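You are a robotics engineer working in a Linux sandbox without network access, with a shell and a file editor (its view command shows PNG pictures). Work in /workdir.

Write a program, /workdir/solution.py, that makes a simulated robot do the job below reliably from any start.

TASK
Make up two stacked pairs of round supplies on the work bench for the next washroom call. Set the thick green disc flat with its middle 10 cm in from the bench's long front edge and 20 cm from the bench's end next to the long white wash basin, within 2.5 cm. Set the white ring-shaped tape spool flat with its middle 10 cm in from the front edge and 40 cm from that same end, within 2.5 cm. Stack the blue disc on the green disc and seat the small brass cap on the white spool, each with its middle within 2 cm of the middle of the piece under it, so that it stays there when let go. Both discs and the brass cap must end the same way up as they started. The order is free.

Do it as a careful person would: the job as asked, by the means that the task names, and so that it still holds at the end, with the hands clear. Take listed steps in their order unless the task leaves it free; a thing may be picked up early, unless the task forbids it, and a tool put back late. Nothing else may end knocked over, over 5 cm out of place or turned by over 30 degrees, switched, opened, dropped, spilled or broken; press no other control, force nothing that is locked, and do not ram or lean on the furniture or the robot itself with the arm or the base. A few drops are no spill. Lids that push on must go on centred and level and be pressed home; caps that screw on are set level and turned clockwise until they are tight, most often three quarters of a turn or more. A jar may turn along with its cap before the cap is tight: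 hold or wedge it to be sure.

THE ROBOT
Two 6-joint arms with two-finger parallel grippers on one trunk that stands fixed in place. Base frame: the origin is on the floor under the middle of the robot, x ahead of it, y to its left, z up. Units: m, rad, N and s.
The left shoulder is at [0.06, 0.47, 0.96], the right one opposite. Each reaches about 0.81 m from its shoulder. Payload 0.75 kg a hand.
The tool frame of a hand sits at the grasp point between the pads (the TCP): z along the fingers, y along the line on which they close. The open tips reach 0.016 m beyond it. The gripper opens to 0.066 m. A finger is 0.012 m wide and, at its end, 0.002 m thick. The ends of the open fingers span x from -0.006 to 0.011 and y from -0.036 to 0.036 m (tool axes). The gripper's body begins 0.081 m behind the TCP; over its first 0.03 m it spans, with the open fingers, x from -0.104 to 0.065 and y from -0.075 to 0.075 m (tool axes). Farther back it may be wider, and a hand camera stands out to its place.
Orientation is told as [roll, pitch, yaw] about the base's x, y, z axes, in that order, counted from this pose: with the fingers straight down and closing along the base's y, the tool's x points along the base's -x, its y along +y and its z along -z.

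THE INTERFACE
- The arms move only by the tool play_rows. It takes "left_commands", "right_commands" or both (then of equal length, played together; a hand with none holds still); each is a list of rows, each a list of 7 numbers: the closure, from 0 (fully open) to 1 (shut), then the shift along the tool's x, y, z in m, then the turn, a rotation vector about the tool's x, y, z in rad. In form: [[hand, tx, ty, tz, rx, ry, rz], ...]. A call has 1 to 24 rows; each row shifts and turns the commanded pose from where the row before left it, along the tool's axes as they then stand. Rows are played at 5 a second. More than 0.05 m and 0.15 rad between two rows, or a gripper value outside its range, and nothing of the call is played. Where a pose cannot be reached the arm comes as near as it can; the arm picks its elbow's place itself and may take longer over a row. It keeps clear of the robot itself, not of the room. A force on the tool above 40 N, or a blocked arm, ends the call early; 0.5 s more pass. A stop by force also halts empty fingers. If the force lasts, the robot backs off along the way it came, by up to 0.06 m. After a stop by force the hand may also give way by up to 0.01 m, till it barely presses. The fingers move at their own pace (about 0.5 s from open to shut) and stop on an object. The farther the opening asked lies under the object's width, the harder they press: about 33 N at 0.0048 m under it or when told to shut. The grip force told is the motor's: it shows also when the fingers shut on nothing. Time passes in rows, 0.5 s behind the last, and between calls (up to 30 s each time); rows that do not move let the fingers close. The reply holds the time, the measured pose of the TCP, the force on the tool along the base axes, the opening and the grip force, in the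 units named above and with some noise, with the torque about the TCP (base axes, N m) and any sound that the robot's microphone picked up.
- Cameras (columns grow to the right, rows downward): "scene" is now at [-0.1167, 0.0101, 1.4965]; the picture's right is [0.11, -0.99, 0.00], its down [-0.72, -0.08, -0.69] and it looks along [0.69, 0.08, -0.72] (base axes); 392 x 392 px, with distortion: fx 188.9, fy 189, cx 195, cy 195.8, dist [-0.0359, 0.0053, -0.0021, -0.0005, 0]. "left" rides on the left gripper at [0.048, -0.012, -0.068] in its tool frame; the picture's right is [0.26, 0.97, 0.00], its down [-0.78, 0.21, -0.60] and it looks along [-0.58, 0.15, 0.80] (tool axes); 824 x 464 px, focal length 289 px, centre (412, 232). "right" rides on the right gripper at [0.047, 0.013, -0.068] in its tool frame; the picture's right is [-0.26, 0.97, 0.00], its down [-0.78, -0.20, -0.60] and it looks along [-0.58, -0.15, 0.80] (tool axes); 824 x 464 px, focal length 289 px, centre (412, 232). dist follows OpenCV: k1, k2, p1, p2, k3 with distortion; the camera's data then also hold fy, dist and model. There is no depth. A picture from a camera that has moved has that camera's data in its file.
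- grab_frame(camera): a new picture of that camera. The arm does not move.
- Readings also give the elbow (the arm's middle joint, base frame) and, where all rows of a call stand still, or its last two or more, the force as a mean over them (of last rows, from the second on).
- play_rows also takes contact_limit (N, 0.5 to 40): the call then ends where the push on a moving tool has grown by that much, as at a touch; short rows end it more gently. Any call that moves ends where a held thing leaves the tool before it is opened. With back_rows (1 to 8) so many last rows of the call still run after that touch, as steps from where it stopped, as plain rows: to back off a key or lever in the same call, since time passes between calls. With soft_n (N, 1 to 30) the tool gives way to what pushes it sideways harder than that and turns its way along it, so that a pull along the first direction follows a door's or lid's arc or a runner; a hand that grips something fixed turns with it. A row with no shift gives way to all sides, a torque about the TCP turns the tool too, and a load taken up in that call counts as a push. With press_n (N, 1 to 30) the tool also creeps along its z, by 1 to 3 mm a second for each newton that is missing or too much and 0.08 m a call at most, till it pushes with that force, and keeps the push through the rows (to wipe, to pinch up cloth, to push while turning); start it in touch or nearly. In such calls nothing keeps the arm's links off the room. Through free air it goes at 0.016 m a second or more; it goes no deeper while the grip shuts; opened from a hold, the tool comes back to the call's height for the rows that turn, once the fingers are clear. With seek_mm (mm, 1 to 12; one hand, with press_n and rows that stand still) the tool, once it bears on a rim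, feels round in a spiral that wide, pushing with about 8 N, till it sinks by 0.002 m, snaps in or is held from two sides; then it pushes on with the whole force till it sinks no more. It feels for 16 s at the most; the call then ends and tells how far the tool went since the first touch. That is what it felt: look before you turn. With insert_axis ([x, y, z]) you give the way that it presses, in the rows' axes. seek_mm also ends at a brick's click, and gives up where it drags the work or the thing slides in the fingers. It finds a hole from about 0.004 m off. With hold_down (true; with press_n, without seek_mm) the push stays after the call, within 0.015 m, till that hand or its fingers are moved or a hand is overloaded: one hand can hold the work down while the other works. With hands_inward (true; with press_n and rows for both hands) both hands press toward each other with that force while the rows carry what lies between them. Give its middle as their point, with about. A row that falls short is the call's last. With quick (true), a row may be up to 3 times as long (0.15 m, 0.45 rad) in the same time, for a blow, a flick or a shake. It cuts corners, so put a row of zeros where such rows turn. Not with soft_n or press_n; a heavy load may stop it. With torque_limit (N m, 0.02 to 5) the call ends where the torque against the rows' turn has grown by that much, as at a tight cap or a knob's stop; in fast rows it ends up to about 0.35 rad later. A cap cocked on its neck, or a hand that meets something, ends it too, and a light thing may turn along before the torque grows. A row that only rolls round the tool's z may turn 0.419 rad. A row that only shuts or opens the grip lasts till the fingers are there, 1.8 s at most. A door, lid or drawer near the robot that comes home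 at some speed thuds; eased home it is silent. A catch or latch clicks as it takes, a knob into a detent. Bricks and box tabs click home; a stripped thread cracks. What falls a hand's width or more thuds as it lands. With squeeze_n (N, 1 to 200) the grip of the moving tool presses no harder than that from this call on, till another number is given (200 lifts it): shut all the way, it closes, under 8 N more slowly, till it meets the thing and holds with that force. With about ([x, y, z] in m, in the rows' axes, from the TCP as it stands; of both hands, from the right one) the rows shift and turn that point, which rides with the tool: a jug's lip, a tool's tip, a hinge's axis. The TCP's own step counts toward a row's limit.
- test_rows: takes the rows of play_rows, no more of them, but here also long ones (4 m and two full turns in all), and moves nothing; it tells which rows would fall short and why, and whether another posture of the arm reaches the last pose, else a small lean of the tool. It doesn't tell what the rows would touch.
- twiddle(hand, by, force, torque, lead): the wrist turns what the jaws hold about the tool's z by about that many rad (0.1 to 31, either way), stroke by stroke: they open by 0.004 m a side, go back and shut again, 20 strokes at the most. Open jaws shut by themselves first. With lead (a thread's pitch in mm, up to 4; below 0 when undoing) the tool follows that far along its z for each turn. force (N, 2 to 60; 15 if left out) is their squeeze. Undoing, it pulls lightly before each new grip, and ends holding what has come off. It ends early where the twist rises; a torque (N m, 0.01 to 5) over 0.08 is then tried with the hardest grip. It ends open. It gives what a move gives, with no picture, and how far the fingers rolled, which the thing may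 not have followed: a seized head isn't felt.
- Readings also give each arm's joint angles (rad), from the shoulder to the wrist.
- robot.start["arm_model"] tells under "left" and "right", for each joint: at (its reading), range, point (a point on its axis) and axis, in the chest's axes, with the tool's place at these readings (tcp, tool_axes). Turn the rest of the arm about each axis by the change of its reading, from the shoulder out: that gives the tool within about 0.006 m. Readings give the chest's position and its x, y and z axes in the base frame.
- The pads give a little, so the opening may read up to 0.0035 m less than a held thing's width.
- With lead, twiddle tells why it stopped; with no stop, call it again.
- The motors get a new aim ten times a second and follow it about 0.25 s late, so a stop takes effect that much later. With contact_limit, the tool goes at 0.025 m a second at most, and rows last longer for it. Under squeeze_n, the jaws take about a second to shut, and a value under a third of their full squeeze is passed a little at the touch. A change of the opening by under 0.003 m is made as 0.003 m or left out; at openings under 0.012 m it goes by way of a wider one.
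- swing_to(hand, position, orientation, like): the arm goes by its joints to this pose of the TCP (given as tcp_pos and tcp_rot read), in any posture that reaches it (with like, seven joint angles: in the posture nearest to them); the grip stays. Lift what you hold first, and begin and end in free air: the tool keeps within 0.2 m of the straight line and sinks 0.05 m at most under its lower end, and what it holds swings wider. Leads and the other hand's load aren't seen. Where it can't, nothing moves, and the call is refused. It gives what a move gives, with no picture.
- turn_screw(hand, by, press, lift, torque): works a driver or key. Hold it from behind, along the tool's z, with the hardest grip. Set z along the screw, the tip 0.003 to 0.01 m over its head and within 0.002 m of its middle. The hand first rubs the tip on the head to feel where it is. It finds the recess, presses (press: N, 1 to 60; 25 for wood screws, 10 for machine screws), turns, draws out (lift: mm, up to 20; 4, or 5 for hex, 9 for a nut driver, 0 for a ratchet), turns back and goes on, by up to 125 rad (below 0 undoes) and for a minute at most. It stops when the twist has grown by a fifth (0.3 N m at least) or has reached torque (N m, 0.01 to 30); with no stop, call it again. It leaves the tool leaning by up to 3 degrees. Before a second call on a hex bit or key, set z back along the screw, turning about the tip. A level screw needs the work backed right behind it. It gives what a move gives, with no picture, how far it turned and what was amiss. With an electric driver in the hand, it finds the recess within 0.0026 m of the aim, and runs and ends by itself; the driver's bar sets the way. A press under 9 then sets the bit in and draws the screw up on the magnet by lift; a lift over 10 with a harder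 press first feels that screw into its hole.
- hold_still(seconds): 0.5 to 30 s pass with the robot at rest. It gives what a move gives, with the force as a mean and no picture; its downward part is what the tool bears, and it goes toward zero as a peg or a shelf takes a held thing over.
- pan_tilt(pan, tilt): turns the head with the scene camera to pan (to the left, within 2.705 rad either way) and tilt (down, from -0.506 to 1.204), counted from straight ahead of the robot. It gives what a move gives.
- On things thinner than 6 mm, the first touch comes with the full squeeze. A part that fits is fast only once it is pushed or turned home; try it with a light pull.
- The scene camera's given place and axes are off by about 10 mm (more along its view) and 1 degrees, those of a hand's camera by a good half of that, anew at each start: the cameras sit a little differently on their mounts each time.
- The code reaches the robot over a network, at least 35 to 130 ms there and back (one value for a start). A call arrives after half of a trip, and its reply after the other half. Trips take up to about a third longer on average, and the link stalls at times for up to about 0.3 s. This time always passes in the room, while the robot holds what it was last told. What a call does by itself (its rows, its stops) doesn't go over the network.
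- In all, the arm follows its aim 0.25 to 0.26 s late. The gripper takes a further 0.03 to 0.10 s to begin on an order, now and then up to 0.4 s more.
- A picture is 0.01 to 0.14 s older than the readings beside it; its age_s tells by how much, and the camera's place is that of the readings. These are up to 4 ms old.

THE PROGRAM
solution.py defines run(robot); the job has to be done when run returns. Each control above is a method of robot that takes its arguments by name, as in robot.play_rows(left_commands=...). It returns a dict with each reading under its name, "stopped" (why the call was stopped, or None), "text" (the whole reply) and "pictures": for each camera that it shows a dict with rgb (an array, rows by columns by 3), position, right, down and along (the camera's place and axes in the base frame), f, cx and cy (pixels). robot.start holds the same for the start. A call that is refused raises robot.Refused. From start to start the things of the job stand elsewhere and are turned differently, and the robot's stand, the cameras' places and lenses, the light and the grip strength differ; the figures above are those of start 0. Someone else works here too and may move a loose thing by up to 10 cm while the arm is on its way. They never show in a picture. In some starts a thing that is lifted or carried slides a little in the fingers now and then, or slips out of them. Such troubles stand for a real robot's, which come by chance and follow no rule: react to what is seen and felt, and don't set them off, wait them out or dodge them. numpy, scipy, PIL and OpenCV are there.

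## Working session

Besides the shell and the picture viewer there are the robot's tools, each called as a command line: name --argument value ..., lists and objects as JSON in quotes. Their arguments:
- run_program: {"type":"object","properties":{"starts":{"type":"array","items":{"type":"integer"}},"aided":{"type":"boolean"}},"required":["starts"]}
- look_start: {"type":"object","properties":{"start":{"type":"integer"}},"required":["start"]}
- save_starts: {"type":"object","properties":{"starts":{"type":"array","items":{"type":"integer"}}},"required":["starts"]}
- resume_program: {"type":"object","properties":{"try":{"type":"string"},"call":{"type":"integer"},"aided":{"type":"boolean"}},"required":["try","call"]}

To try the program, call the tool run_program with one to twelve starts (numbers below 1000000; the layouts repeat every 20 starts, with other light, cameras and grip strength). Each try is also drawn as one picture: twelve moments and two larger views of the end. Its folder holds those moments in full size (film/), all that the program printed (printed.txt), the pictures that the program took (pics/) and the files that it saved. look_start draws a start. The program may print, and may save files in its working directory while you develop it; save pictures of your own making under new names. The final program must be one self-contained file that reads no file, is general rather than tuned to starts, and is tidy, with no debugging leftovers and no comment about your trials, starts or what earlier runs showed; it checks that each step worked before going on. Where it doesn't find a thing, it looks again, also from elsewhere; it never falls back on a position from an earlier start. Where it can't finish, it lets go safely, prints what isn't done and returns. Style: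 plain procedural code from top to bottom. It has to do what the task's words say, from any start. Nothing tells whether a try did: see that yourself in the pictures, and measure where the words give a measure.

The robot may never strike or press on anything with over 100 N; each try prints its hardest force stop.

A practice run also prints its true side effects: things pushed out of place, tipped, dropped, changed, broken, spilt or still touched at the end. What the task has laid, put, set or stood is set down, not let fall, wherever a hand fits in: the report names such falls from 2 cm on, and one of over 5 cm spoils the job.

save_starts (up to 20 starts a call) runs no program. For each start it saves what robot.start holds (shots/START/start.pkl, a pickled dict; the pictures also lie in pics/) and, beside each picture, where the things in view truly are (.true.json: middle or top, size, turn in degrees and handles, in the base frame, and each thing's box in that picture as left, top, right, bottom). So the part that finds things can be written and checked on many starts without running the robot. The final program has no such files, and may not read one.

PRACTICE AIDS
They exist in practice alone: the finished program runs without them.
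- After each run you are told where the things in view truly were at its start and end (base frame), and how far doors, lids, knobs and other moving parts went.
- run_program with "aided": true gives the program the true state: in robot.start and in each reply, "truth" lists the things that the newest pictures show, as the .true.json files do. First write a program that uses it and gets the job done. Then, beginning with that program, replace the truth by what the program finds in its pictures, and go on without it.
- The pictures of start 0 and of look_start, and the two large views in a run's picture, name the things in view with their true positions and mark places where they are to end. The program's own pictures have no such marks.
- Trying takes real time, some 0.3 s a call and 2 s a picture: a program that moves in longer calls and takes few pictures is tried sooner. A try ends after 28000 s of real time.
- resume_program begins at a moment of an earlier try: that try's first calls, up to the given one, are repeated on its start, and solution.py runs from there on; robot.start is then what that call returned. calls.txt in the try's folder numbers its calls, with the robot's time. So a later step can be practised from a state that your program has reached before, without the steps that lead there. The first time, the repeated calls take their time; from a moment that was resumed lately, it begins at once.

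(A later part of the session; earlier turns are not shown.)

```bash
cd /workdir; ls; ls dev; wc -l dev/p_*.py; cat dev/build.sh dev/build_hook.sh dev/hook_drop.py
```

```text
dev
pics
runs
shots
solution.py
start0
an1.py
an10.py
an11.py
an12.py
an13.py
an14.py
an15.py
an16.py
an17.py
an18.py
an19.py
an2.py
an20.py
an21.py
an22.py
an23.py
an24.py
an25.py
an26.py
an3.py
an4.py
an5.py
an6.py
an7.py
an8.py
an9.py
bak1
bak2
bak3
build.sh
build_hook.sh
dbg.py
ed.py
evalsee.py
explore1.py
explore2.py
explore3.py
explore4.py
explore5.py
explore6.py
faces.py
hook_drop.py
kin.py
lib.py
mont.py
p_arm.py
p_do.py
p_head.py
p_see.py
show.py
v0.pkl
v1.pkl
vis0.py
  202 dev/p_arm.py
  561 dev/p_do.py
  101 dev/p_head.py
  448 dev/p_see.py
 1312 total
#!/bin/bash
cd /workdir
if [ "$1" = final ]; then cat dev/p_head.py dev/p_arm.py dev/p_see.py dev/p_do.py > solution.py
else cat dev/p_head.py dev/p_arm.py dev/p_see.py dev/p_do.py dev/dbg.py > solution.py; fi
python3 -c "import solution" && wc -l solution.py; rm -rf __pycache__
#!/bin/bash
cd /workdir
(cat dev/p_head.py dev/p_arm.py dev/p_see.py dev/p_do.py; echo "SEED,NCAP,NBLUE=$1,$2,$3"; cat dev/hook_drop.py dev/dbg.py) > solution.py
python3 -c "import solution" && wc -l solution.py; rm -rf __pycache__

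# ---- test hook: let the upper piece fall near its support a few times
_put_down=put_down;_rng=[];_drops={'cap':NCAP,'blue':NBLUE}
STACKS=STACKS if NBLUE and NCAP else STACKS[1:] if NCAP else STACKS[:1]
def left_over(job): return [n for s in STACKS for n in s[:2] if not (job.goals and finished(job,n))]
def stacked(job,lower,upper,_s=stacked): return _drops[upper]==0 and _s(job,lower,upper)
def put_down(job,plan):
    if plan.support and _drops[plan.name]>0:
        _drops[plan.name]-=1;arm=plan.arm
        if not _rng: _rng.append(np.random.default_rng(SEED+int(1e4*abs(job.robot.start['left_tcp_pos'][0]))))
        g=_rng[0]
        r=g.uniform(*((0.021,0.028) if g.uniform()<.65 else (0.001,0.005))) if plan.name=='cap' else g.uniform(.027,.036)
        off=r*heading(g.uniform(0,6.28))
        axes=tool_axes(plan.tilt,plan.yaw_down)
        if r<.01: axes=turn(0.45*heading(plan.yaw_down+np.pi/2+g.uniform(-1.5,1.5))*(1 if plan.tilt>.6 else -1))@axes
        move(job,arm,(plan.target+off+UP*0.014-axes@arm.held_at,axes),tolerance=0.005,step=0.01)
        print('DROP',plan.name,off*1e3)
        set_opening(job,arm,FULL_OPENING);check_grip(job,arm)
    _put_down(job,plan)
def survey(job,_survey=survey):
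    global VIEWPOINTS
    if job.corner is not None: VIEWPOINTS=VIEWPOINTS[:2]
    _survey(job)
```

```bash
cd /workdir; cat dev/p_head.py dev/p_arm.py
```

```text
"""Stack the blue disc on the green disc and the brass cap on the white spool, at their places on the bench.

A piece's place is the middle of its underside, in the base frame. Units: m, rad, N, pixels.
"""
from itertools import product
from types import SimpleNamespace

import cv2
import numpy as np
from scipy import ndimage
from scipy.spatial.transform import Rotation

HANDS = ("left", "right")
UP = np.array([0.0, 0.0, 1.0])
FINGERS_DOWN = np.diag([-1.0, 1.0, -1.0])
JOINTS = [0, 1, 3, 4, 5, 6]
SHOULDER, ELBOW = 1, 2
FULL_OPENING = 0.066
TIP = 0.016
SQUEEZE = 20
MOST_STRETCH = 0.996
PLAIN_POSTURE = [0.0, -0.4, 0.0, 1.8, 0.0, 1.35, 0.0]

# The pieces, upper ones first.
#   width, tip_gap: how wide it is between the fingers, and how high their tips go over its underside
#   hole, dimpled: the radius of a hole through it, and whether a dimple marks its top
#   cuts, bleed: values of its likeness map that set it off from the bench, and how far its colour spreads
#   leans, steady: by how much it may be tipped after a fall, and how far off level its axis may be on its side
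#   shapes: the outlines it may show, each made of convex parts, each of rings (radius, height, corners, yaw)
PIECES = {
    "cap": SimpleNamespace(
        label="brass cap", radius=0.013, height=0.019, width=0.020, tip_gap=0.009, hole=0, dimpled=False,
        cuts=[0.2], bleed=0.0, leans=[0.8, 1.6, 2.4, 3.0], steady=0.53,
        shapes=[[[(0.0129, 0, 6, yaw), (0.0129, 0.008, 6, yaw)], [(0.0099, 0.008), (0.0099, 0.0186)]]
                for yaw in (0, 0.52)]),
    "blue": SimpleNamespace(
        label="blue disc", radius=0.022, height=0.018, width=0.043, tip_gap=0.005, hole=0, dimpled=True,
        cuts=[0.2], bleed=0.45, leans=[0.6, 1.4], steady=0.2,
        shapes=[[[(0.0197, 0), (0.0216, 0.0019), (0.0216, 0.0155), (0.0193, 0.018)]]]),
    "spool": SimpleNamespace(
        label="white spool", radius=0.022, height=0.0145, width=0.043, tip_gap=0.0035, hole=0.0115, dimpled=False,
        cuts=[0.65, 0.78, 0.9, 1.02], bleed=0.2, leans=[0.6], steady=0.2,
        shapes=[[[(0.0216, 0.0115), (0.0187, 0.0145)]],
                [[(0.0187, 0), (0.0216, 0.003), (0.0216, 0.0115), (0.0187, 0.0145)]]]),
    "green": SimpleNamespace(
        label="green disc", radius=0.026, height=0.022, width=0.051, tip_gap=0.006, hole=0, dimpled=True,
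        cuts=[0.13], bleed=0.45, leans=[0.6, 1.4], steady=0.2,
        shapes=[[[(0.0237, 0), (0.0255, 0.0018), (0.0255, 0.019), (0.0227, 0.022)]]]),
}

# The stacks: lower piece, upper piece, and how far from the basin's end of the bench they are to stand.
STACKS = (("green", "blue", 0.20), ("spool", "cap", 0.40))
FROM_FRONT = 0.10

# Where the hands look over the bench from, as hand, position and tilt; the first two always, the rest at need.
VIEWPOINTS = (("left", (0.40, 0.24, 1.10), 0.45), ("right", (0.42, -0.22, 1.06), 0.40),
              ("left", (0.44, 0.10, 1.04), 0.45), ("right", (0.44, -0.32, 1.04), 0.30),
              ("left", (0.44, 0.36, 1.04), 0.45), ("right", (0.44, -0.08, 1.04), 0.45),
              ("left", (0.48, 0.22, 1.06), 0.60), ("right", (0.48, -0.20, 1.06), 0.60))


class Trouble(Exception):
    """A step did not work out."""


# ---------------------------------------------------------------- geometry

def turn(vector):
    return cv2.Rodrigues(np.asarray(vector, float))[0]


def turn_vector(matrix):
    return Rotation.from_matrix(matrix).as_rotvec()


def tool_axes(tilt, yaw):
    """The tool's axes with the fingers leaning by tilt from straight down, toward the bearing yaw."""
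    return turn([0, 0, yaw]) @ turn([0, -tilt, 0]) @ FINGERS_DOWN


def flat_distance(a, b):
    return float(np.hypot(a[0] - b[0], a[1] - b[1]))


def heading(yaw):
    return np.array([np.cos(yaw), np.sin(yaw), 0.0])


def circle(radius, height, corners=32, yaw=0.0):
    angles = yaw + np.arange(corners) * 2 * np.pi / corners
    return np.c_[radius * np.cos(angles), radius * np.sin(angles), np.full(corners, height)]


def read_pose(reading, hand):
    axes = Rotation.from_euler("xyz", reading[hand + "_tcp_rot"]).as_matrix() @ FINGERS_DOWN
    return np.array(reading[hand + "_tcp_pos"]), axes


def camera_axes(picture):
    return Rotation.from_matrix(np.c_[picture["right"], picture["down"], picture["along"]]).as_matrix()


# ---------------------------------------------------------------- the arms

def describe_arm(start, hand):
    """All that is kept about one arm: its chain, its hand camera and what is learnt about both."""
    model = start["arm_model"][hand]
    chest = np.array(start["chest axes"]).T
    points = np.array(model["point"])[JOINTS] @ chest.T + start["chest position"]
    spins = np.array(model["axis"])[JOINTS] @ chest.T
    tcp = chest @ model["tcp"] + start["chest position"]
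    position, axes = read_pose(start, hand)
    picture = start["pictures"][hand]
    eye, mount = axes.T @ (np.array(picture["position"]) - position), axes.T @ camera_axes(picture)
    upper, fore = points[2] - points[1], points[4] - points[2]
    bend = np.arccos(upper @ fore / np.linalg.norm(upper) / np.linalg.norm(fore))
    at = np.array(model["at"])[JOINTS]
    return SimpleNamespace(
        hand=hand, points=points, spins=spins / np.linalg.norm(spins, axis=1)[:, None], at=at, tcp=tcp,
        axes=chest @ Rotation.from_matrix(np.array(model["tool_axes"]).T).as_matrix(),
        shoulder=points[1], reach=np.linalg.norm(upper) + np.linalg.norm(fore),
        hand_length=np.linalg.norm(tcp - points[4]), straight=at[ELBOW] - bend,
        aim=(position, axes), closure=0.0, held=None, held_at=None, least_opening=0.0, level=None, resting=False,
        lag_rising=np.array([-0.003, 0.010, -0.008, -0.002, 0.000, -0.002]),
        lag_falling=np.array([0.003, 0.046, 0.015, 0.002, 0.008, 0.002]),
        given_eye=eye, given_mount=mount, eye=eye, mount=mount, eye_match=0.0, twist=np.eye(3), twist_doubt=0.06)


def forward(arm, joints):
    """The tool's position, axes and Jacobian at these joint angles."""
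    rotation, shift = np.eye(3), np.zeros(3)
    spins, points = [], []
    for spin, point, angle in zip(arm.spins, arm.points, joints - arm.at):
        spins.append(rotation @ spin)
        points.append(rotation @ point + shift)
        step = turn(spin * angle)
        shift = shift + rotation @ (point - step @ point)
        rotation = rotation @ step
    position = rotation @ arm.tcp + shift
    spins = np.array(spins)
    return position, rotation @ arm.axes, np.c_[np.cross(spins, position - np.array(points)), spins].T


def inverse(arm, position, axes, joints, still_shoulder=False):
    """The joint angles near the given ones for this pose; with a still shoulder the tool's pitch gives way."""
    joints = joints.copy()
    for _ in range(30):
        now, now_axes, jacobian = forward(arm, joints)
        error = np.r_[position - now, turn_vector(axes @ now_axes.T)]
        weights = np.r_[np.ones(3), np.full(3, 0.02 if still_shoulder else 0.3)]
        jacobian = jacobian * weights[:, None]
        if still_shoulder:
            jacobian[:, SHOULDER] = 0
        step = np.linalg.solve(jacobian.T @ jacobian + 1e-6 * np.eye(6), jacobian.T @ (error * weights))
        step *= min(1.0, 0.2 / max(np.abs(step).max(), 1e-9))
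        joints += step
        joints[ELBOW] = max(joints[ELBOW], arm.straight + 0.05)
        if np.abs(step).max() < 1e-4:
            break
    return joints


def wrist_of(arm, pose):
    """The wrist's place for this pose of the tool, counted from the shoulder."""
    return pose[0] - arm.hand_length * pose[1][:, 2] - arm.shoulder


def wrist_bend(arm, pose):
    """How far the tool points under the line of the forearm. Near zero the wrist flips over."""
    wrist = wrist_of(arm, pose)
    pitch = np.arctan2(wrist[2], np.hypot(*wrist[:2])) - np.arccos(min(1, np.linalg.norm(wrist) / arm.reach))
    return np.arcsin(pose[1][:, 2] @ (np.sin(pitch) * heading(np.arctan2(wrist[1], wrist[0])) - np.cos(pitch) * UP))


def within_reach(arm, pose):
    """The pose, drawn level toward the shoulder as far as the arm needs to get there."""
    wrist = wrist_of(arm, pose)
    share = np.sqrt((MOST_STRETCH * arm.reach) ** 2 - wrist[2] ** 2) / np.hypot(*wrist[:2])
    return pose[0] - max(0.0, 1 - share) * wrist * [1, 1, 0], pose[1]


def as_read(arm, pose):
    """What the readings tell when the tool truly has this pose."""
    return pose[0], arm.twist.T @ pose[1]


def joints_of(job, arm, pose):
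    return inverse(arm, *pose, np.array(job.reading[arm.hand + "_joint angles"])[JOINTS])


def tcp_of(job, arm):
    return read_pose(job.reading, arm.hand)[0]


def opening_of(job, arm):
    return job.reading[arm.hand + "_opening"]


def rows_between(start, end, closure):
    shift, spin = end[0] - start[0], turn_vector(start[1].T @ end[1])
    count = int(max(np.linalg.norm(shift) / 0.045, np.linalg.norm(spin) / 0.14)) + 1
    return [[float(closure), *((start[1] @ turn(spin * i / count)).T @ shift / count).tolist(),
             *(spin / count).tolist()] for i in range(count)]


def play(job, arm, rows, end, **options):
    """Play rows that lead the commanded pose to end. Tells whether the robot got through them."""
    for first in range(0, len(rows), 24):
        job.reading = job.robot.play_rows(**{arm.hand + "_commands": rows[first:first + 24]}, **options)
        if job.reading["stopped"] or "out of reach" in job.reading["text"]:
            arm.aim = read_pose(job.reading, arm.hand)
            return False
    arm.aim = end
    return True


def still_rows(arm, count):
    return [[float(arm.closure), 0, 0, 0, 0, 0, 0]] * count


def move_once(job, arm, target, step, trim, in_free_air=True):
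    """Go straight to a pose as it is read, leading each joint by its friction lag. A trim spares the shoulder."""
    position, axes = read_pose(job.reading, arm.hand)
    joints = first = joints_of(job, arm, (position, axes))
    lag = joints - joints_of(job, arm, arm.aim)
    target = within_reach(arm, target)
    if trim:
        end = forward(arm, inverse(arm, *target, joints, still_shoulder=True))[:2]
        trim = np.linalg.norm(turn_vector(end[1].T @ target[1])) < 0.025
        target = end if trim else target
    way, spin = target[0] - position, turn_vector(axes.T @ target[1])
    count = int(max(np.linalg.norm(way) / step, np.linalg.norm(spin) / (5 * step))) + 1
    path = []
    for share in np.arange(1, count + 1) / count:
        ahead = inverse(arm, *within_reach(arm, (position + share * way, axes @ turn(spin * share))), joints, trim)
        path += list(np.linspace(joints, ahead, int(abs(ahead - joints)[ELBOW] / (5 * step)) + 2)[1:])
        joints = ahead
    rows, aim, joints = [], arm.aim, first
    for index, ahead in enumerate(path):
        pull = np.clip((ahead - joints) / 0.003, -1, 1)
        lag = lag + np.abs(pull) * (np.where(pull > 0, arm.lag_rising, arm.lag_falling) - lag)
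        for wanted in ([joints, ahead] if index == 0 and len(path) > 1 else [ahead]):
            command = wanted - lag
            command[ELBOW] = max(command[ELBOW], arm.straight + 0.08)
            following = forward(arm, command)[:2]
            rows += rows_between(aim, following, arm.closure)
            aim = following
        joints = ahead
    through = play(job, arm, rows + still_rows(arm, 1), aim)
    if in_free_air and through:
        learn_lag(job, arm, first, pull)
    return through


def learn_lag(job, arm, before, pull):
    joints = joints_of(job, arm, read_pose(job.reading, arm.hand))
    lag = joints - joints_of(job, arm, arm.aim)
    slid = np.abs(joints - before) > 0.004
    rising = np.where(slid, pull > 0.9, lag < arm.lag_rising)
    falling = np.where(slid, pull < -0.9, lag > arm.lag_falling)
    surprise = np.clip(rising * (lag - arm.lag_rising) + falling * (lag - arm.lag_falling), -0.02, 0.02)
    arm.lag_rising = arm.lag_rising + surprise * np.where(rising, 0.6, 0.2)
    arm.lag_falling = np.maximum(arm.lag_falling + surprise * np.where(falling, 0.6, 0.2), arm.lag_rising + 0.002)


def move(job, arm, pose, tolerance=0.012, step=0.025):
    """Bring the tool to a true pose along a straight line, and correct it till it is there or stays stuck."""
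    arm.resting = False
    target = within_reach(arm, as_read(arm, pose))
    errors, lags = [np.linalg.norm(tcp_of(job, arm) - target[0])], []
    for _ in range(6):
        lags.append((arm.lag_rising, arm.lag_falling))
        through = move_once(job, arm, target, step, trim=errors[-1] < 0.012)
        check_grip(job, arm)
        errors.append(np.linalg.norm(tcp_of(job, arm) - target[0]))
        if errors[-1] < tolerance or (errors[-1] > 0.03 and through):
            break
        if len(errors) > 3 and np.ptp(errors[-4:]) < 0.001:
            arm.lag_rising, arm.lag_falling = lags[-3]
            relax(job, arm)
            break
    if errors[-1] > tolerance + 0.008:
        raise Trouble(f"the {arm.hand} hand stays {errors[-1]:.3f} m off its way")


def relax(job, arm):
    """Command the pose at which the arm stays where it is without pushing."""
    joints = joints_of(job, arm, read_pose(job.reading, arm.hand))
    end = forward(arm, joints - (arm.lag_rising + arm.lag_falling) / 2)[:2]
    play(job, arm, rows_between(arm.aim, end, arm.closure), end)


def set_opening(job, arm, opening):
    arm.closure = max(0.0, 1 - opening / FULL_OPENING)
    play(job, arm, still_rows(arm, 4), arm.aim, squeeze_n=SQUEEZE)


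def check_grip(job, arm):
    if arm.held and opening_of(job, arm) < arm.least_opening:
        name, arm.held = arm.held, None
        job.last_seen[name] = np.r_[tcp_of(job, arm)[:2], arm.level]
        job.set_down -= set(crowding(job, name, job.last_seen[name], 0.03))
        raise Trouble(f"the {PIECES[name].label} slipped out of the {arm.hand} hand")
```

```bash
cd /workdir; cat dev/p_see.py
```

```text
# ---------------------------------------------------------------- pictures

def camera_rays(picture, pixels):
    """Unit rays through these pixels, in the camera's axes."""
    matrix = np.array([[picture["f"], 0, picture["cx"]], [0, picture.get("fy", picture["f"]), picture["cy"]], [0, 0, 1]])
    flat = cv2.undistortPoints(np.array(pixels, float).reshape(-1, 1, 2), matrix,
                               np.array(picture.get("dist", np.zeros(5)), float)).reshape(-1, 2)
    rays = np.c_[flat, np.ones(len(flat))]
    return rays / np.linalg.norm(rays, axis=1)[:, None]


def square_to_room(picture, guess, doubt, hidden=None):
    """The camera's axes, near the guess, in which the picture's straight lines run along the room's three axes."""
    grey = cv2.cvtColor(picture["rgb"], cv2.COLOR_RGB2GRAY)
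    lines = cv2.createLineSegmentDetector().detect((255 * (grey / 255) ** 0.7).astype(np.uint8))[0]
    if lines is None:
        return guess
    lines = lines.reshape(-1, 4)
    length = np.hypot(*(lines[:, 2:] - lines[:, :2]).T)
    keep = length > picture["f"] / 16
    if hidden is not None:
        keep &= sample(hidden, (lines[:, :2] + lines[:, 2:]) / 2) < 0.5
    if keep.sum() < 6:
        return guess
    ends = camera_rays(picture, lines[keep, :2]), camera_rays(picture, lines[keep, 2:])
    normals, middles = np.cross(*ends), ends[0] + ends[1]
    normals /= np.linalg.norm(normals, axis=1)[:, None]
    middles /= np.linalg.norm(middles, axis=1)[:, None]
    noise = 0.003 + 0.35 / np.minimum(length[keep], 200)
    axes, each = guess, np.arange(len(noise))
    for slack in np.r_[1.5 * doubt * 0.7 ** np.arange(10), 0, 0, 0]:
        across = np.sqrt(1 - np.minimum((middles @ axes.T) ** 2, 0.98))
        errors = normals @ axes.T / across
        nearest = np.abs(errors).argmin(axis=1)
        errors = errors[each, nearest]
        slopes = np.cross(normals @ axes.T, np.eye(3)[nearest]) / across[each, nearest][:, None]
        weights = 1 / noise ** 2 / (1 + (errors / (1.5 * noise + slack)) ** 2) ** 2
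        axes = turn(-np.linalg.solve((slopes.T * weights) @ slopes + np.eye(3) / doubt ** 2,
                                     slopes.T @ (weights * errors) + turn_vector(axes @ guess.T) / doubt ** 2)) @ axes
    return axes


def blurred(image):
    return cv2.GaussianBlur(image.astype(np.float32), (0, 0), 0.7)


def sample(image, pixels):
    return ndimage.map_coordinates(image, [pixels[..., 1], pixels[..., 0]], order=1, mode="nearest")


def project(view, points):
    seen = (points - view.position) @ view.axes
    return seen[..., :2] / np.maximum(seen[..., 2:], 0.005) * view.focal + view.centre


def likeness_maps(rgb):
    """For each piece, how much each pixel looks like it, once the colour cast is taken out."""
    image = blurred(rgb)
    few = image[::4, ::4].reshape(-1, 3)
    few = few[few.mean(axis=1) >= np.median(few.mean(axis=1))]
    cast = np.median(few / (few.mean(axis=1)[:, None] + 1), axis=0)
    red, green, blue = cv2.split(image / (cast / cast.mean()))
    return {"green": (green - np.maximum(red, blue)) / (green + 12),
            "blue": (blue - np.maximum(red, green)) / (blue + 12),
            "cap": 0.7 * np.minimum(1.5 * (green - blue), red - blue) / (np.maximum(red, green) + 12),
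            "spool": np.minimum(np.minimum(red, green), blue) / (np.median(few) + 60)}


def nearest_edges(image, pixels, normals, span):
    """How far out along each normal the image falls most steeply, and by how much it falls there."""
    steps = np.arange(-span - 1.5, span + 1.51, 0.5)
    profiles = sample(image, pixels[:, None] + steps[None, :, None] * normals[:, None])
    falls = profiles[:, :-4] - profiles[:, 4:]
    steps = steps[2:-2]
    best = (falls * (1 - 0.5 * (steps / (span + 1)) ** 2))[:, 1:-1].argmax(axis=1) + 1
    before, peak, after = (falls[np.arange(len(best)), best + k] for k in (-1, 0, 1))
    fine = np.clip(0.5 * (before - after) / np.minimum(before - 2 * peak + after, -1e-6), -1, 1)
    return steps[best] + 0.5 * fine, peak


def border_points(view, corners, spacing):
    """Points along the closed line through the corners, with their outward normals in the picture."""
    pixels = project(view, corners)
    sides = np.roll(pixels, -1, axis=0) - pixels
    lengths = np.linalg.norm(sides, axis=1) + 1e-9
    walked = np.r_[0, np.cumsum(lengths)]
    count = int(np.clip(walked[-1] / spacing, 16, 120))
    stops = (np.arange(count) + 0.5) * walked[-1] / count
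    side = np.searchsorted(walked, stops) - 1
    share = ((stops - walked[side]) / lengths[side])[:, None]
    points = corners[side] * (1 - share) + np.roll(corners, -1, axis=0)[side] * share
    normals = (sides[:, ::-1] * [1, -1] / lengths[:, None])[side]
    outward = np.sign(np.sum(normals * (project(view, points) - pixels.mean(axis=0))))
    return points, normals * outward


# ---------------------------------------------------------------- the fingers in the picture

def finger_outline(side, opening, back):
    """The corners of a finger's outline as its camera sees it, from the tip to so far back (tool axes)."""
    inner = opening / 2
    return np.array([[-0.0052 - 0.33 * back, side * (inner + 0.08 * back), TIP - back],
                     [-0.0052, side * inner, TIP], [0.0052, side * inner, TIP],
                     [0.0052, side * (inner + 0.0008), TIP],
                     [0.0052 + 0.23 * back, side * (inner + 0.0008 + 0.32 * back), TIP - back]])


def tool_view(picture, eye, mount):
    return SimpleNamespace(position=eye, axes=mount, focal=picture["f"],
                           centre=np.array([picture["cx"], picture["cy"]]))


def finger_mask(arm, picture, opening):
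    """The pixels that the fingers hide, with a margin."""
    mask = np.zeros(picture["rgb"].shape[:2], np.uint8)
    view = tool_view(picture, arm.eye, arm.mount)
    for side in (-1, 1):
        corners = project(view, finger_outline(side, opening, 0.03))
        for end, root in ((0, 1), (4, 3)):
            way = corners[end] - corners[root]
            corners[end] = corners[root] + 1500 * way / np.linalg.norm(way)
        cv2.fillPoly(mask, [np.round(corners).astype(np.int32)], 1)
    margin = 9 if arm.eye_match else 61
    return cv2.dilate(mask, np.ones((margin, margin), np.uint8)).astype(np.float32)


def find_eye(arm, picture, opening):
    """Learn how the camera truly sits on the hand from where it sees the fingertips, if they show clearly."""
    dark = -np.log(blurred(picture["rgb"].mean(axis=2)) + 60)
    view = tool_view(picture, arm.eye, arm.mount)
    grid = np.mgrid[-70:71:1.5, -70:71:1.5].reshape(2, -1).T
    fingers = []
    for side in (-1, 1):
        points, normals = border_points(view, finger_outline(side, opening, 0.02), 3)
        keep = points[:, 2] > TIP - 0.019
        points, normals = points[keep], normals[keep]
        pixels = project(view, points) + grid[:, None]
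        contrast = sample(dark, pixels - 4 * normals) - sample(dark, pixels + 4 * normals)
        fingers.append((points, normals, pixels[np.minimum(contrast, 0.3).mean(axis=1).argmax()]))
    points, normals, targets = (np.vstack(part) for part in zip(*fingers))
    strength = np.ones(len(points))
    for span in (8, 6, 4, 3, 2, 2):
        shift, spin, _ = fit_shift(view, points, normals, targets, strength, span / 3, TIP * UP, UP[None])
        view.position, view.axes = turn(-spin) @ (view.position - shift), turn(-spin) @ view.axes
        pixels = project(view, points)
        offsets, fall = nearest_edges(dark, pixels, normals, span)
        targets, strength = pixels + offsets[:, None] * normals, np.clip(fall / 0.15, 0, 1)
    match = np.mean((np.abs(offsets) < 1.2) & (fall > 0.04))
    if match > max(0.88, arm.eye_match) and np.linalg.norm(view.position - arm.given_eye) < 0.03:
        arm.eye, arm.mount, arm.eye_match = view.position, view.axes, match


def fit_shift(view, points, normals, targets, strength, slack, middle, spins):
    """The shift, and the turn about the spins through middle, that lay the points on the targets' edges."""
    ways = [*np.eye(3), *(np.cross(spin, points - middle) for spin in spins)]
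    change = np.zeros(len(ways))
    for _ in range(4):
        moved = points + sum(amount * way for amount, way in zip(change, ways))
        pixels = project(view, moved)
        slopes = np.stack([np.sum((project(view, moved + 1e-5 * way) - pixels) * normals, axis=1) / 1e-5
                           for way in ways], axis=1)
        errors = np.sum((targets - pixels) * normals, axis=1)
        weights = strength / (1 + (errors / (slack if change.any() else 4 * slack)) ** 2)
        stiffness = (slopes.T * weights) @ slopes + np.diag([1e3] * 3 + [3] * len(spins))
        change += np.linalg.solve(stiffness, slopes.T @ (weights * errors))
    return change[:3], change[3:] @ spins, stiffness


# ---------------------------------------------------------------- the pieces in the picture

def hulls(view, shape, place, axes):
    """For each convex part of a shape, the corners on its silhouette."""
    found = []
    for part in shape:
        corners = place + np.vstack([circle(*ring) for ring in part]) @ axes.T
        found.append(corners[cv2.convexHull(project(view, corners).astype(np.float32), returnPoints=False)[:, 0]])
    return found


def outline(view, name, shape, place, axes):
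    """Points on the edges of a piece, with the normals that lead off it."""
    piece, parts = PIECES[name], hulls(view, shape, place, axes)
    edges = []
    for part in parts:
        points, normals = border_points(view, part, 3)
        for other in parts:
            if other is not part:
                polygon = project(view, other).astype(np.float32)
                free = [cv2.pointPolygonTest(polygon, tuple(pixel), False) < 0 for pixel in project(view, points)]
                points, normals = points[free], normals[free]
        edges.append((points, normals))
    if piece.hole:
        points, normals = border_points(view, place + circle(piece.hole, piece.height) @ axes.T, 3)
        edges.append((points, -normals))
    return [np.vstack(part) for part in zip(*edges)]


def in_sight(view, pixels):
    size = np.array(view.hidden.shape[::-1])
    return (pixels > 3).all(axis=-1) & (pixels < size - 4).all(axis=-1) & (sample(view.hidden, pixels) < 0.5)


def fit_piece(view, name, shape, place, lean=None):
    """Lay a piece's outline on the picture's edges, upright or from a guessed lean. None if it does not lie on them."""
    piece, image = PIECES[name], view.maps[name]
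    axes, spins = (np.eye(3), UP[None]) if lean is None else (turn(lean), np.eye(3))
    middle = place + UP * piece.height / 2
    for span in (12, 9, 7, 5, 3, 2, 1.5, 1.5):
        points, normals = outline(view, name, shape, middle - axes[:, 2] * piece.height / 2, axes)
        pixels = project(view, points)
        size = np.ptp(pixels, axis=0).max()
        shown = in_sight(view, pixels)
        if shown.mean() < 0.3 or not 8 < size < 400 or (middle - view.position) @ view.axes[:, 2] < 0.03:
            return None
        points, normals, pixels = points[shown], normals[shown], pixels[shown]
        span *= np.clip(size / 60, 0.5, 2) if span > 2 else 1
        offsets, fall = nearest_edges(image, pixels, normals, span)
        if np.median(fall) < 0.03:
            return None
        offsets -= piece.bleed
        shift, spin, stiffness = fit_shift(view, points, normals, pixels + offsets[:, None] * normals,
                                           np.clip(fall / 0.1, 0, 1), max(0.6, span / 4), middle, spins)
        middle, axes = middle + shift, turn(np.clip(spin, -0.2, 0.2)) @ axes
    inside, outside = (sample(image, pixels + way * normals) for way in (-2, 3))
    on_edge = np.clip(fall / 0.05, 0, 1) / (1 + (offsets / (0.8 + size / 150)) ** 4)
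    match = np.mean(on_edge * (inside > 0.8 * piece.cuts[0]))
    if match < 0.62 or np.median(inside - outside) < 0.15:
        return None
    place = middle - axes[:, 2] * piece.height / 2
    distance = np.linalg.norm(place - view.position)
    doubt = np.sqrt(np.linalg.eigvalsh(np.linalg.inv(stiffness)[:3, :3])[-1]) + 0.01 * distance
    return SimpleNamespace(view=view, place=place, middle=middle, axes=axes, shape=shape, doubt=doubt,
                           distance=distance, score=match * shown.mean() ** (0.3 if size > 50 else 1))


def blob_places(view, name):
    """Where a piece would have to be to make each patch of its colour."""
    piece = PIECES[name]
    for cut in piece.cuts:
        patches = ((view.maps[name] > cut) & (view.hidden < 0.5)).astype(np.uint8)
        for contour in cv2.findContours(patches, cv2.RETR_LIST, cv2.CHAIN_APPROX_NONE)[0]:
            hull = cv2.convexHull(contour)
            moments = cv2.moments(hull)
            if moments["m00"] < 60 or cv2.contourArea(contour) < 0.6 * moments["m00"]:
                continue
            ray = camera_rays(view.picture, [moments["m10"] / moments["m00"], moments["m01"] / moments["m00"]])[0]
            solid_angle = (moments["m00"] + len(contour) / 2) * ray[2] ** 3 / view.focal ** 2
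            ray = view.axes @ ray
            heights = [ring[1] for part in piece.shapes[0] for ring in part]
            face = np.pi * piece.width ** 2 / 4 * -ray[2] + piece.width * np.ptp(heights) * np.hypot(*ray[:2])
            if ray[2] < -0.15:
                yield view.position + ray * np.sqrt(face / solid_angle) - UP * (min(heights) + max(heights)) / 2


def on_the_bench(job, view, place, slack):
    """Whether a piece might stand here, as far as the bench is known."""
    low, high = (0.7, 1.0) if view.level is None else (view.level, view.level + PIECES["green"].height)
    if job.corner is not None:
        along, inward = bench_axes(job) @ (place - job.corner)
        if min(along, inward) < -slack or inward > 0.3 + slack:
            return False
    return low - slack < place[2] < high + slack and 0.4 < place[0] < 0.85


def likely(job, view, name, place, slack):
    return np.linalg.norm(place - view.tcp) < 0.04 if name == view.held else on_the_bench(job, view, place, slack)


def first_guesses(job, view, name, expected):
    """Where to try a piece's outline: where it is expected and on the patches of its colour."""
    guesses = []
    for guess in [*expected, *blob_places(view, name)]:
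        distance = np.linalg.norm(guess - view.position)
        fresh = all(np.linalg.norm(guess - old) > 0.03 * distance for old in guesses)
        if fresh and likely(job, view, name, guess, 0.01 + 0.15 * distance):
            guesses.append(guess)
    return guesses


def find_piece(job, view, name, expected):
    """The best fit for an upright piece, or None."""
    fits = [fit_piece(view, name, shape, guess)
            for guess in first_guesses(job, view, name, expected) for shape in PIECES[name].shapes]
    fits = [fit for fit in fits if fit and likely(job, view, name, fit.place, 0.008 + 2 * fit.doubt)
            and (fit.score > 0.75 or any(np.linalg.norm(fit.place - place) < 0.02 for place in expected))]
    return max(fits, key=lambda fit: fit.score, default=None)


def find_tipped(job, views, name):
    """The best fits for a piece at any lean that agree with each other, one from each view at most."""
    leans = [np.zeros(3)] + [lean * heading(yaw) for lean in PIECES[name].leans for yaw in np.arange(8) * np.pi / 4]
    found = []
    for view in views:
        fits = [fit_piece(view, name, shape, guess, lean) for guess in first_guesses(job, view, name, [job.last_seen[name]])
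                for shape in PIECES[name].shapes for lean in leans]
        found.append(sorted(filter(None, fits), key=lambda fit: -fit.score))
    groups = []
    for fit in sum(found, []):
        alike = [[other for other in fits if other.axes[:, 2] @ fit.axes[:, 2] > 0.94
                  and np.linalg.norm(other.middle - fit.middle) < 0.012] for fits in found]
        groups.append([fits[0] for fits in alike if fits])
    return max(groups, key=lambda group: sum(fit.score for fit in group), default=[])


def top_side(name, fit):
    """The way a disc's top faces, by whether the dark rim of its dimple shows. The longer, the surer."""
    piece, view, axis = PIECES[name], fit.view, fit.axes[:, 2]
    facing = axis @ (view.position - fit.middle) / fit.distance
    rings = [circle(share * piece.radius, np.sign(facing) * piece.height / 2) for share in np.arange(0.1, 0.66, 0.025)]
    pixels = project(view, fit.middle + np.array(rings) @ fit.axes.T)
    if not piece.dimpled or abs(facing) < 0.35 or not in_sight(view, pixels).all():
        return np.zeros(3)
    light = np.log(sample(blurred(view.picture["rgb"].max(axis=2)), pixels) + 10)
    grooves = (np.minimum(light[:-10], light[10:]) - light[5:-5]).max(axis=0)
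    return (np.percentile(grooves, 80) - 0.04) * np.sign(facing) * axis


def follow_tipped(job, view, name, axis):
    """Correct the place of a tipped piece with a known axis by this view, if it shows there."""
    place, half = job.places[name], UP * PIECES[name].height / 2
    lean = np.arccos(axis[2]) * heading(np.arctan2(axis[1], axis[0]) + np.pi / 2)
    fits = [fit_piece(view, name, shape, guess, lean)
            for guess in first_guesses(job, view, name, [place]) for shape in PIECES[name].shapes]
    fits = [fit for fit in fits if fit and np.linalg.norm(fit.middle - half - place) < 0.015]
    if fits:
        job.places[name] = max(fits, key=lambda fit: fit.score).middle - half


def shows_colour(view, name, place):
    """Whether what can be seen of a piece's top at this place has its colour."""
    piece = PIECES[name]
    pixels = project(view, place + circle(0.75 * piece.radius, piece.height))
    pixels = pixels[in_sight(view, pixels)]
    return len(pixels) > 0 and np.median(sample(view.maps[name], pixels)) > piece.cuts[0]


def settle(job, view, name, fit):
    """Move a fit along the line of sight toward the level that the piece rests on, as far as that is surer."""
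    ray = (fit.place - view.position) / fit.distance
    on_bench = rest = fit.place + ray * (view.level - fit.place[2]) / ray[2]
    for other, place in job.places.items():
        on_top = on_bench + ray * PIECES[other].height / ray[2]
        beside = flat_distance(place, on_bench) > PIECES[other].radius + PIECES[name].radius
        higher = fit.place[2] > view.level + PIECES[other].height / 2
        fits_on = PIECES[other].width > PIECES[name].width and flat_distance(place, on_top) < PIECES[other].radius
        if fits_on and (higher or not beside):
            rest = on_top
    share = fit.doubt ** 2 / (fit.doubt ** 2 + (0.004 / ray[2]) ** 2)
    fit.place = fit.place + share * (rest - fit.place)
    fit.doubt = fit.doubt * np.sqrt(1 - share) + 0.01 * fit.distance


def take_view(job, arm):
    """A new picture from a hand's camera, with the true pose of that camera and of the tool."""
    picture = job.robot.grab_frame(camera=arm.hand)["pictures"][arm.hand]
    axes = camera_axes(picture) @ arm.given_mount.T
    tcp = np.array(picture["position"]) - axes @ arm.given_eye
    if arm.eye_match < 0.98 and arm.closure == 0:
        find_eye(arm, picture, opening_of(job, arm))
    hidden = finger_mask(arm, picture, opening_of(job, arm))
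    true_axes = square_to_room(picture, arm.twist @ axes @ arm.mount, arm.twist_doubt, hidden) @ arm.mount.T
    arm.twist, arm.twist_doubt = true_axes @ axes.T, 0.02
    view = tool_view(picture, tcp + true_axes @ arm.eye, true_axes @ arm.mount)
    view.picture, view.maps, view.fingers, view.hidden = picture, likeness_maps(picture["rgb"]), hidden, hidden.copy()
    view.tcp, view.tool, view.held, view.level = tcp, true_axes, arm.held, arm.level
    return view


def look(job, arm):
    """Take a view and find the pieces in it. Their known places give way to sharper or clearly different ones."""
    view = take_view(job, arm)
    view.found = {}
    for name in sorted(PIECES, key=lambda name: name != arm.held):
        expected = [job.last_seen[name]] if name in job.last_seen else []
        fit = find_piece(job, view, name, [view.tcp + view.tool @ arm.held_at] if name == arm.held else expected)
        if fit:
            view.found[name] = fit
            for hull in hulls(view, fit.shape, fit.place, fit.axes):
                corners = np.round(project(view, hull)).astype(np.int32)
                cv2.fillPoly(view.hidden, [corners], 1)
                cv2.polylines(view.hidden, [corners], True, 1, 7)
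    standing = {name: fit for name, fit in view.found.items() if name != arm.held}
    if arm.level is None:
        heights = [fit.place[2] for name, fit in standing.items() if name != "cap"]
        if not heights:
            return view
        view.level = arm.level = float(np.median(heights))
    for name, fit in reversed(standing.items()):
        settle(job, view, name, fit)
        if (name not in job.places or fit.doubt < job.doubts[name] + 0.002
                or fit.doubt < 0.008 and flat_distance(fit.place, job.places[name]) > 0.004 + 2.5 * fit.doubt):
            job.places[name], job.last_seen[name], job.doubts[name] = fit.place, fit.place, fit.doubt
    return view


# ---------------------------------------------------------------- the bench in the picture

def bench_axes(job):
    """The ways along the bench's front edge, away from the basin, and inward from that edge."""
    return np.array([job.along, np.cross(job.along, UP)])


def find_edge(view, start, outward, stretch):
    """Sweep the stretch from a start on the bench's top outward: where it first lies along an edge, or None."""
    steps = np.arange(0, 0.45, 0.001)
    pixels = project(view, start + steps[:, None, None] * outward + np.linspace(0, 1, 60)[:, None] * stretch)
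    image = np.log(cv2.GaussianBlur(view.picture["rgb"].astype(np.float32), (0, 0), 0.8) + 20)
    colours = np.stack([sample(channel, pixels) for channel in cv2.split(image)], axis=-1)
    shown = in_sight(view, pixels)
    strengths = []
    for near, far, both in zip(colours, colours[4:], shown[:-4] & shown[4:]):
        if both.sum() >= 15:
            strengths.append(np.percentile(np.abs(far - near)[both].max(axis=1), 40))
        elif len(strengths) < 20:
            strengths.append(0.0)
        else:
            break
    for index, strength in enumerate(strengths[:-4]):
        if strength > 0.15 and strength >= max(strengths[index:index + 4]):
            return start + steps[index + 2] * outward + stretch / 2
    return None


def measure_bench(job, arm, view):
    """Note where this view shows the bench's front edge and its end, and set the goals by all such points."""
    if view.level is None or not job.places:
        return
    xs, ys, _ = np.array(list(job.places.values())).T
    beside = np.clip(view.position[1], ys.min(), max(ys.min(), ys.max() - 0.15))
    front = find_edge(view, np.array([xs.min(), beside, view.level]), np.array([-1.0, 0, 0]), np.array([0, 0.15, 0]))
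    if front is not None:
        job.front_points.append(front)
    if not job.front_points:
        return
    fronts = np.array(job.front_points)
    middle = np.median(fronts, axis=0)
    if arm.hand == "right":
        end = find_edge(view, np.array([middle[0] + 0.012, ys.min(), view.level]), np.array([0, -1.0, 0]),
                        np.array([0.1, 0, 0]))
        if end is not None:
            job.end_points.append(end)
    if job.end_points:
        offsets = fronts - middle
        job.along = np.array([offsets[:, 0] @ offsets[:, 1] / (offsets[:, 1] @ offsets[:, 1] + 0.02), 1, 0])
        job.along /= np.linalg.norm(job.along)
        job.corner = middle + job.along * (job.along @ (np.median(job.end_points, axis=0) - middle))
        job.goals = {lower: job.corner + [from_end, FROM_FRONT] @ bench_axes(job) for lower, _, from_end in STACKS}
```

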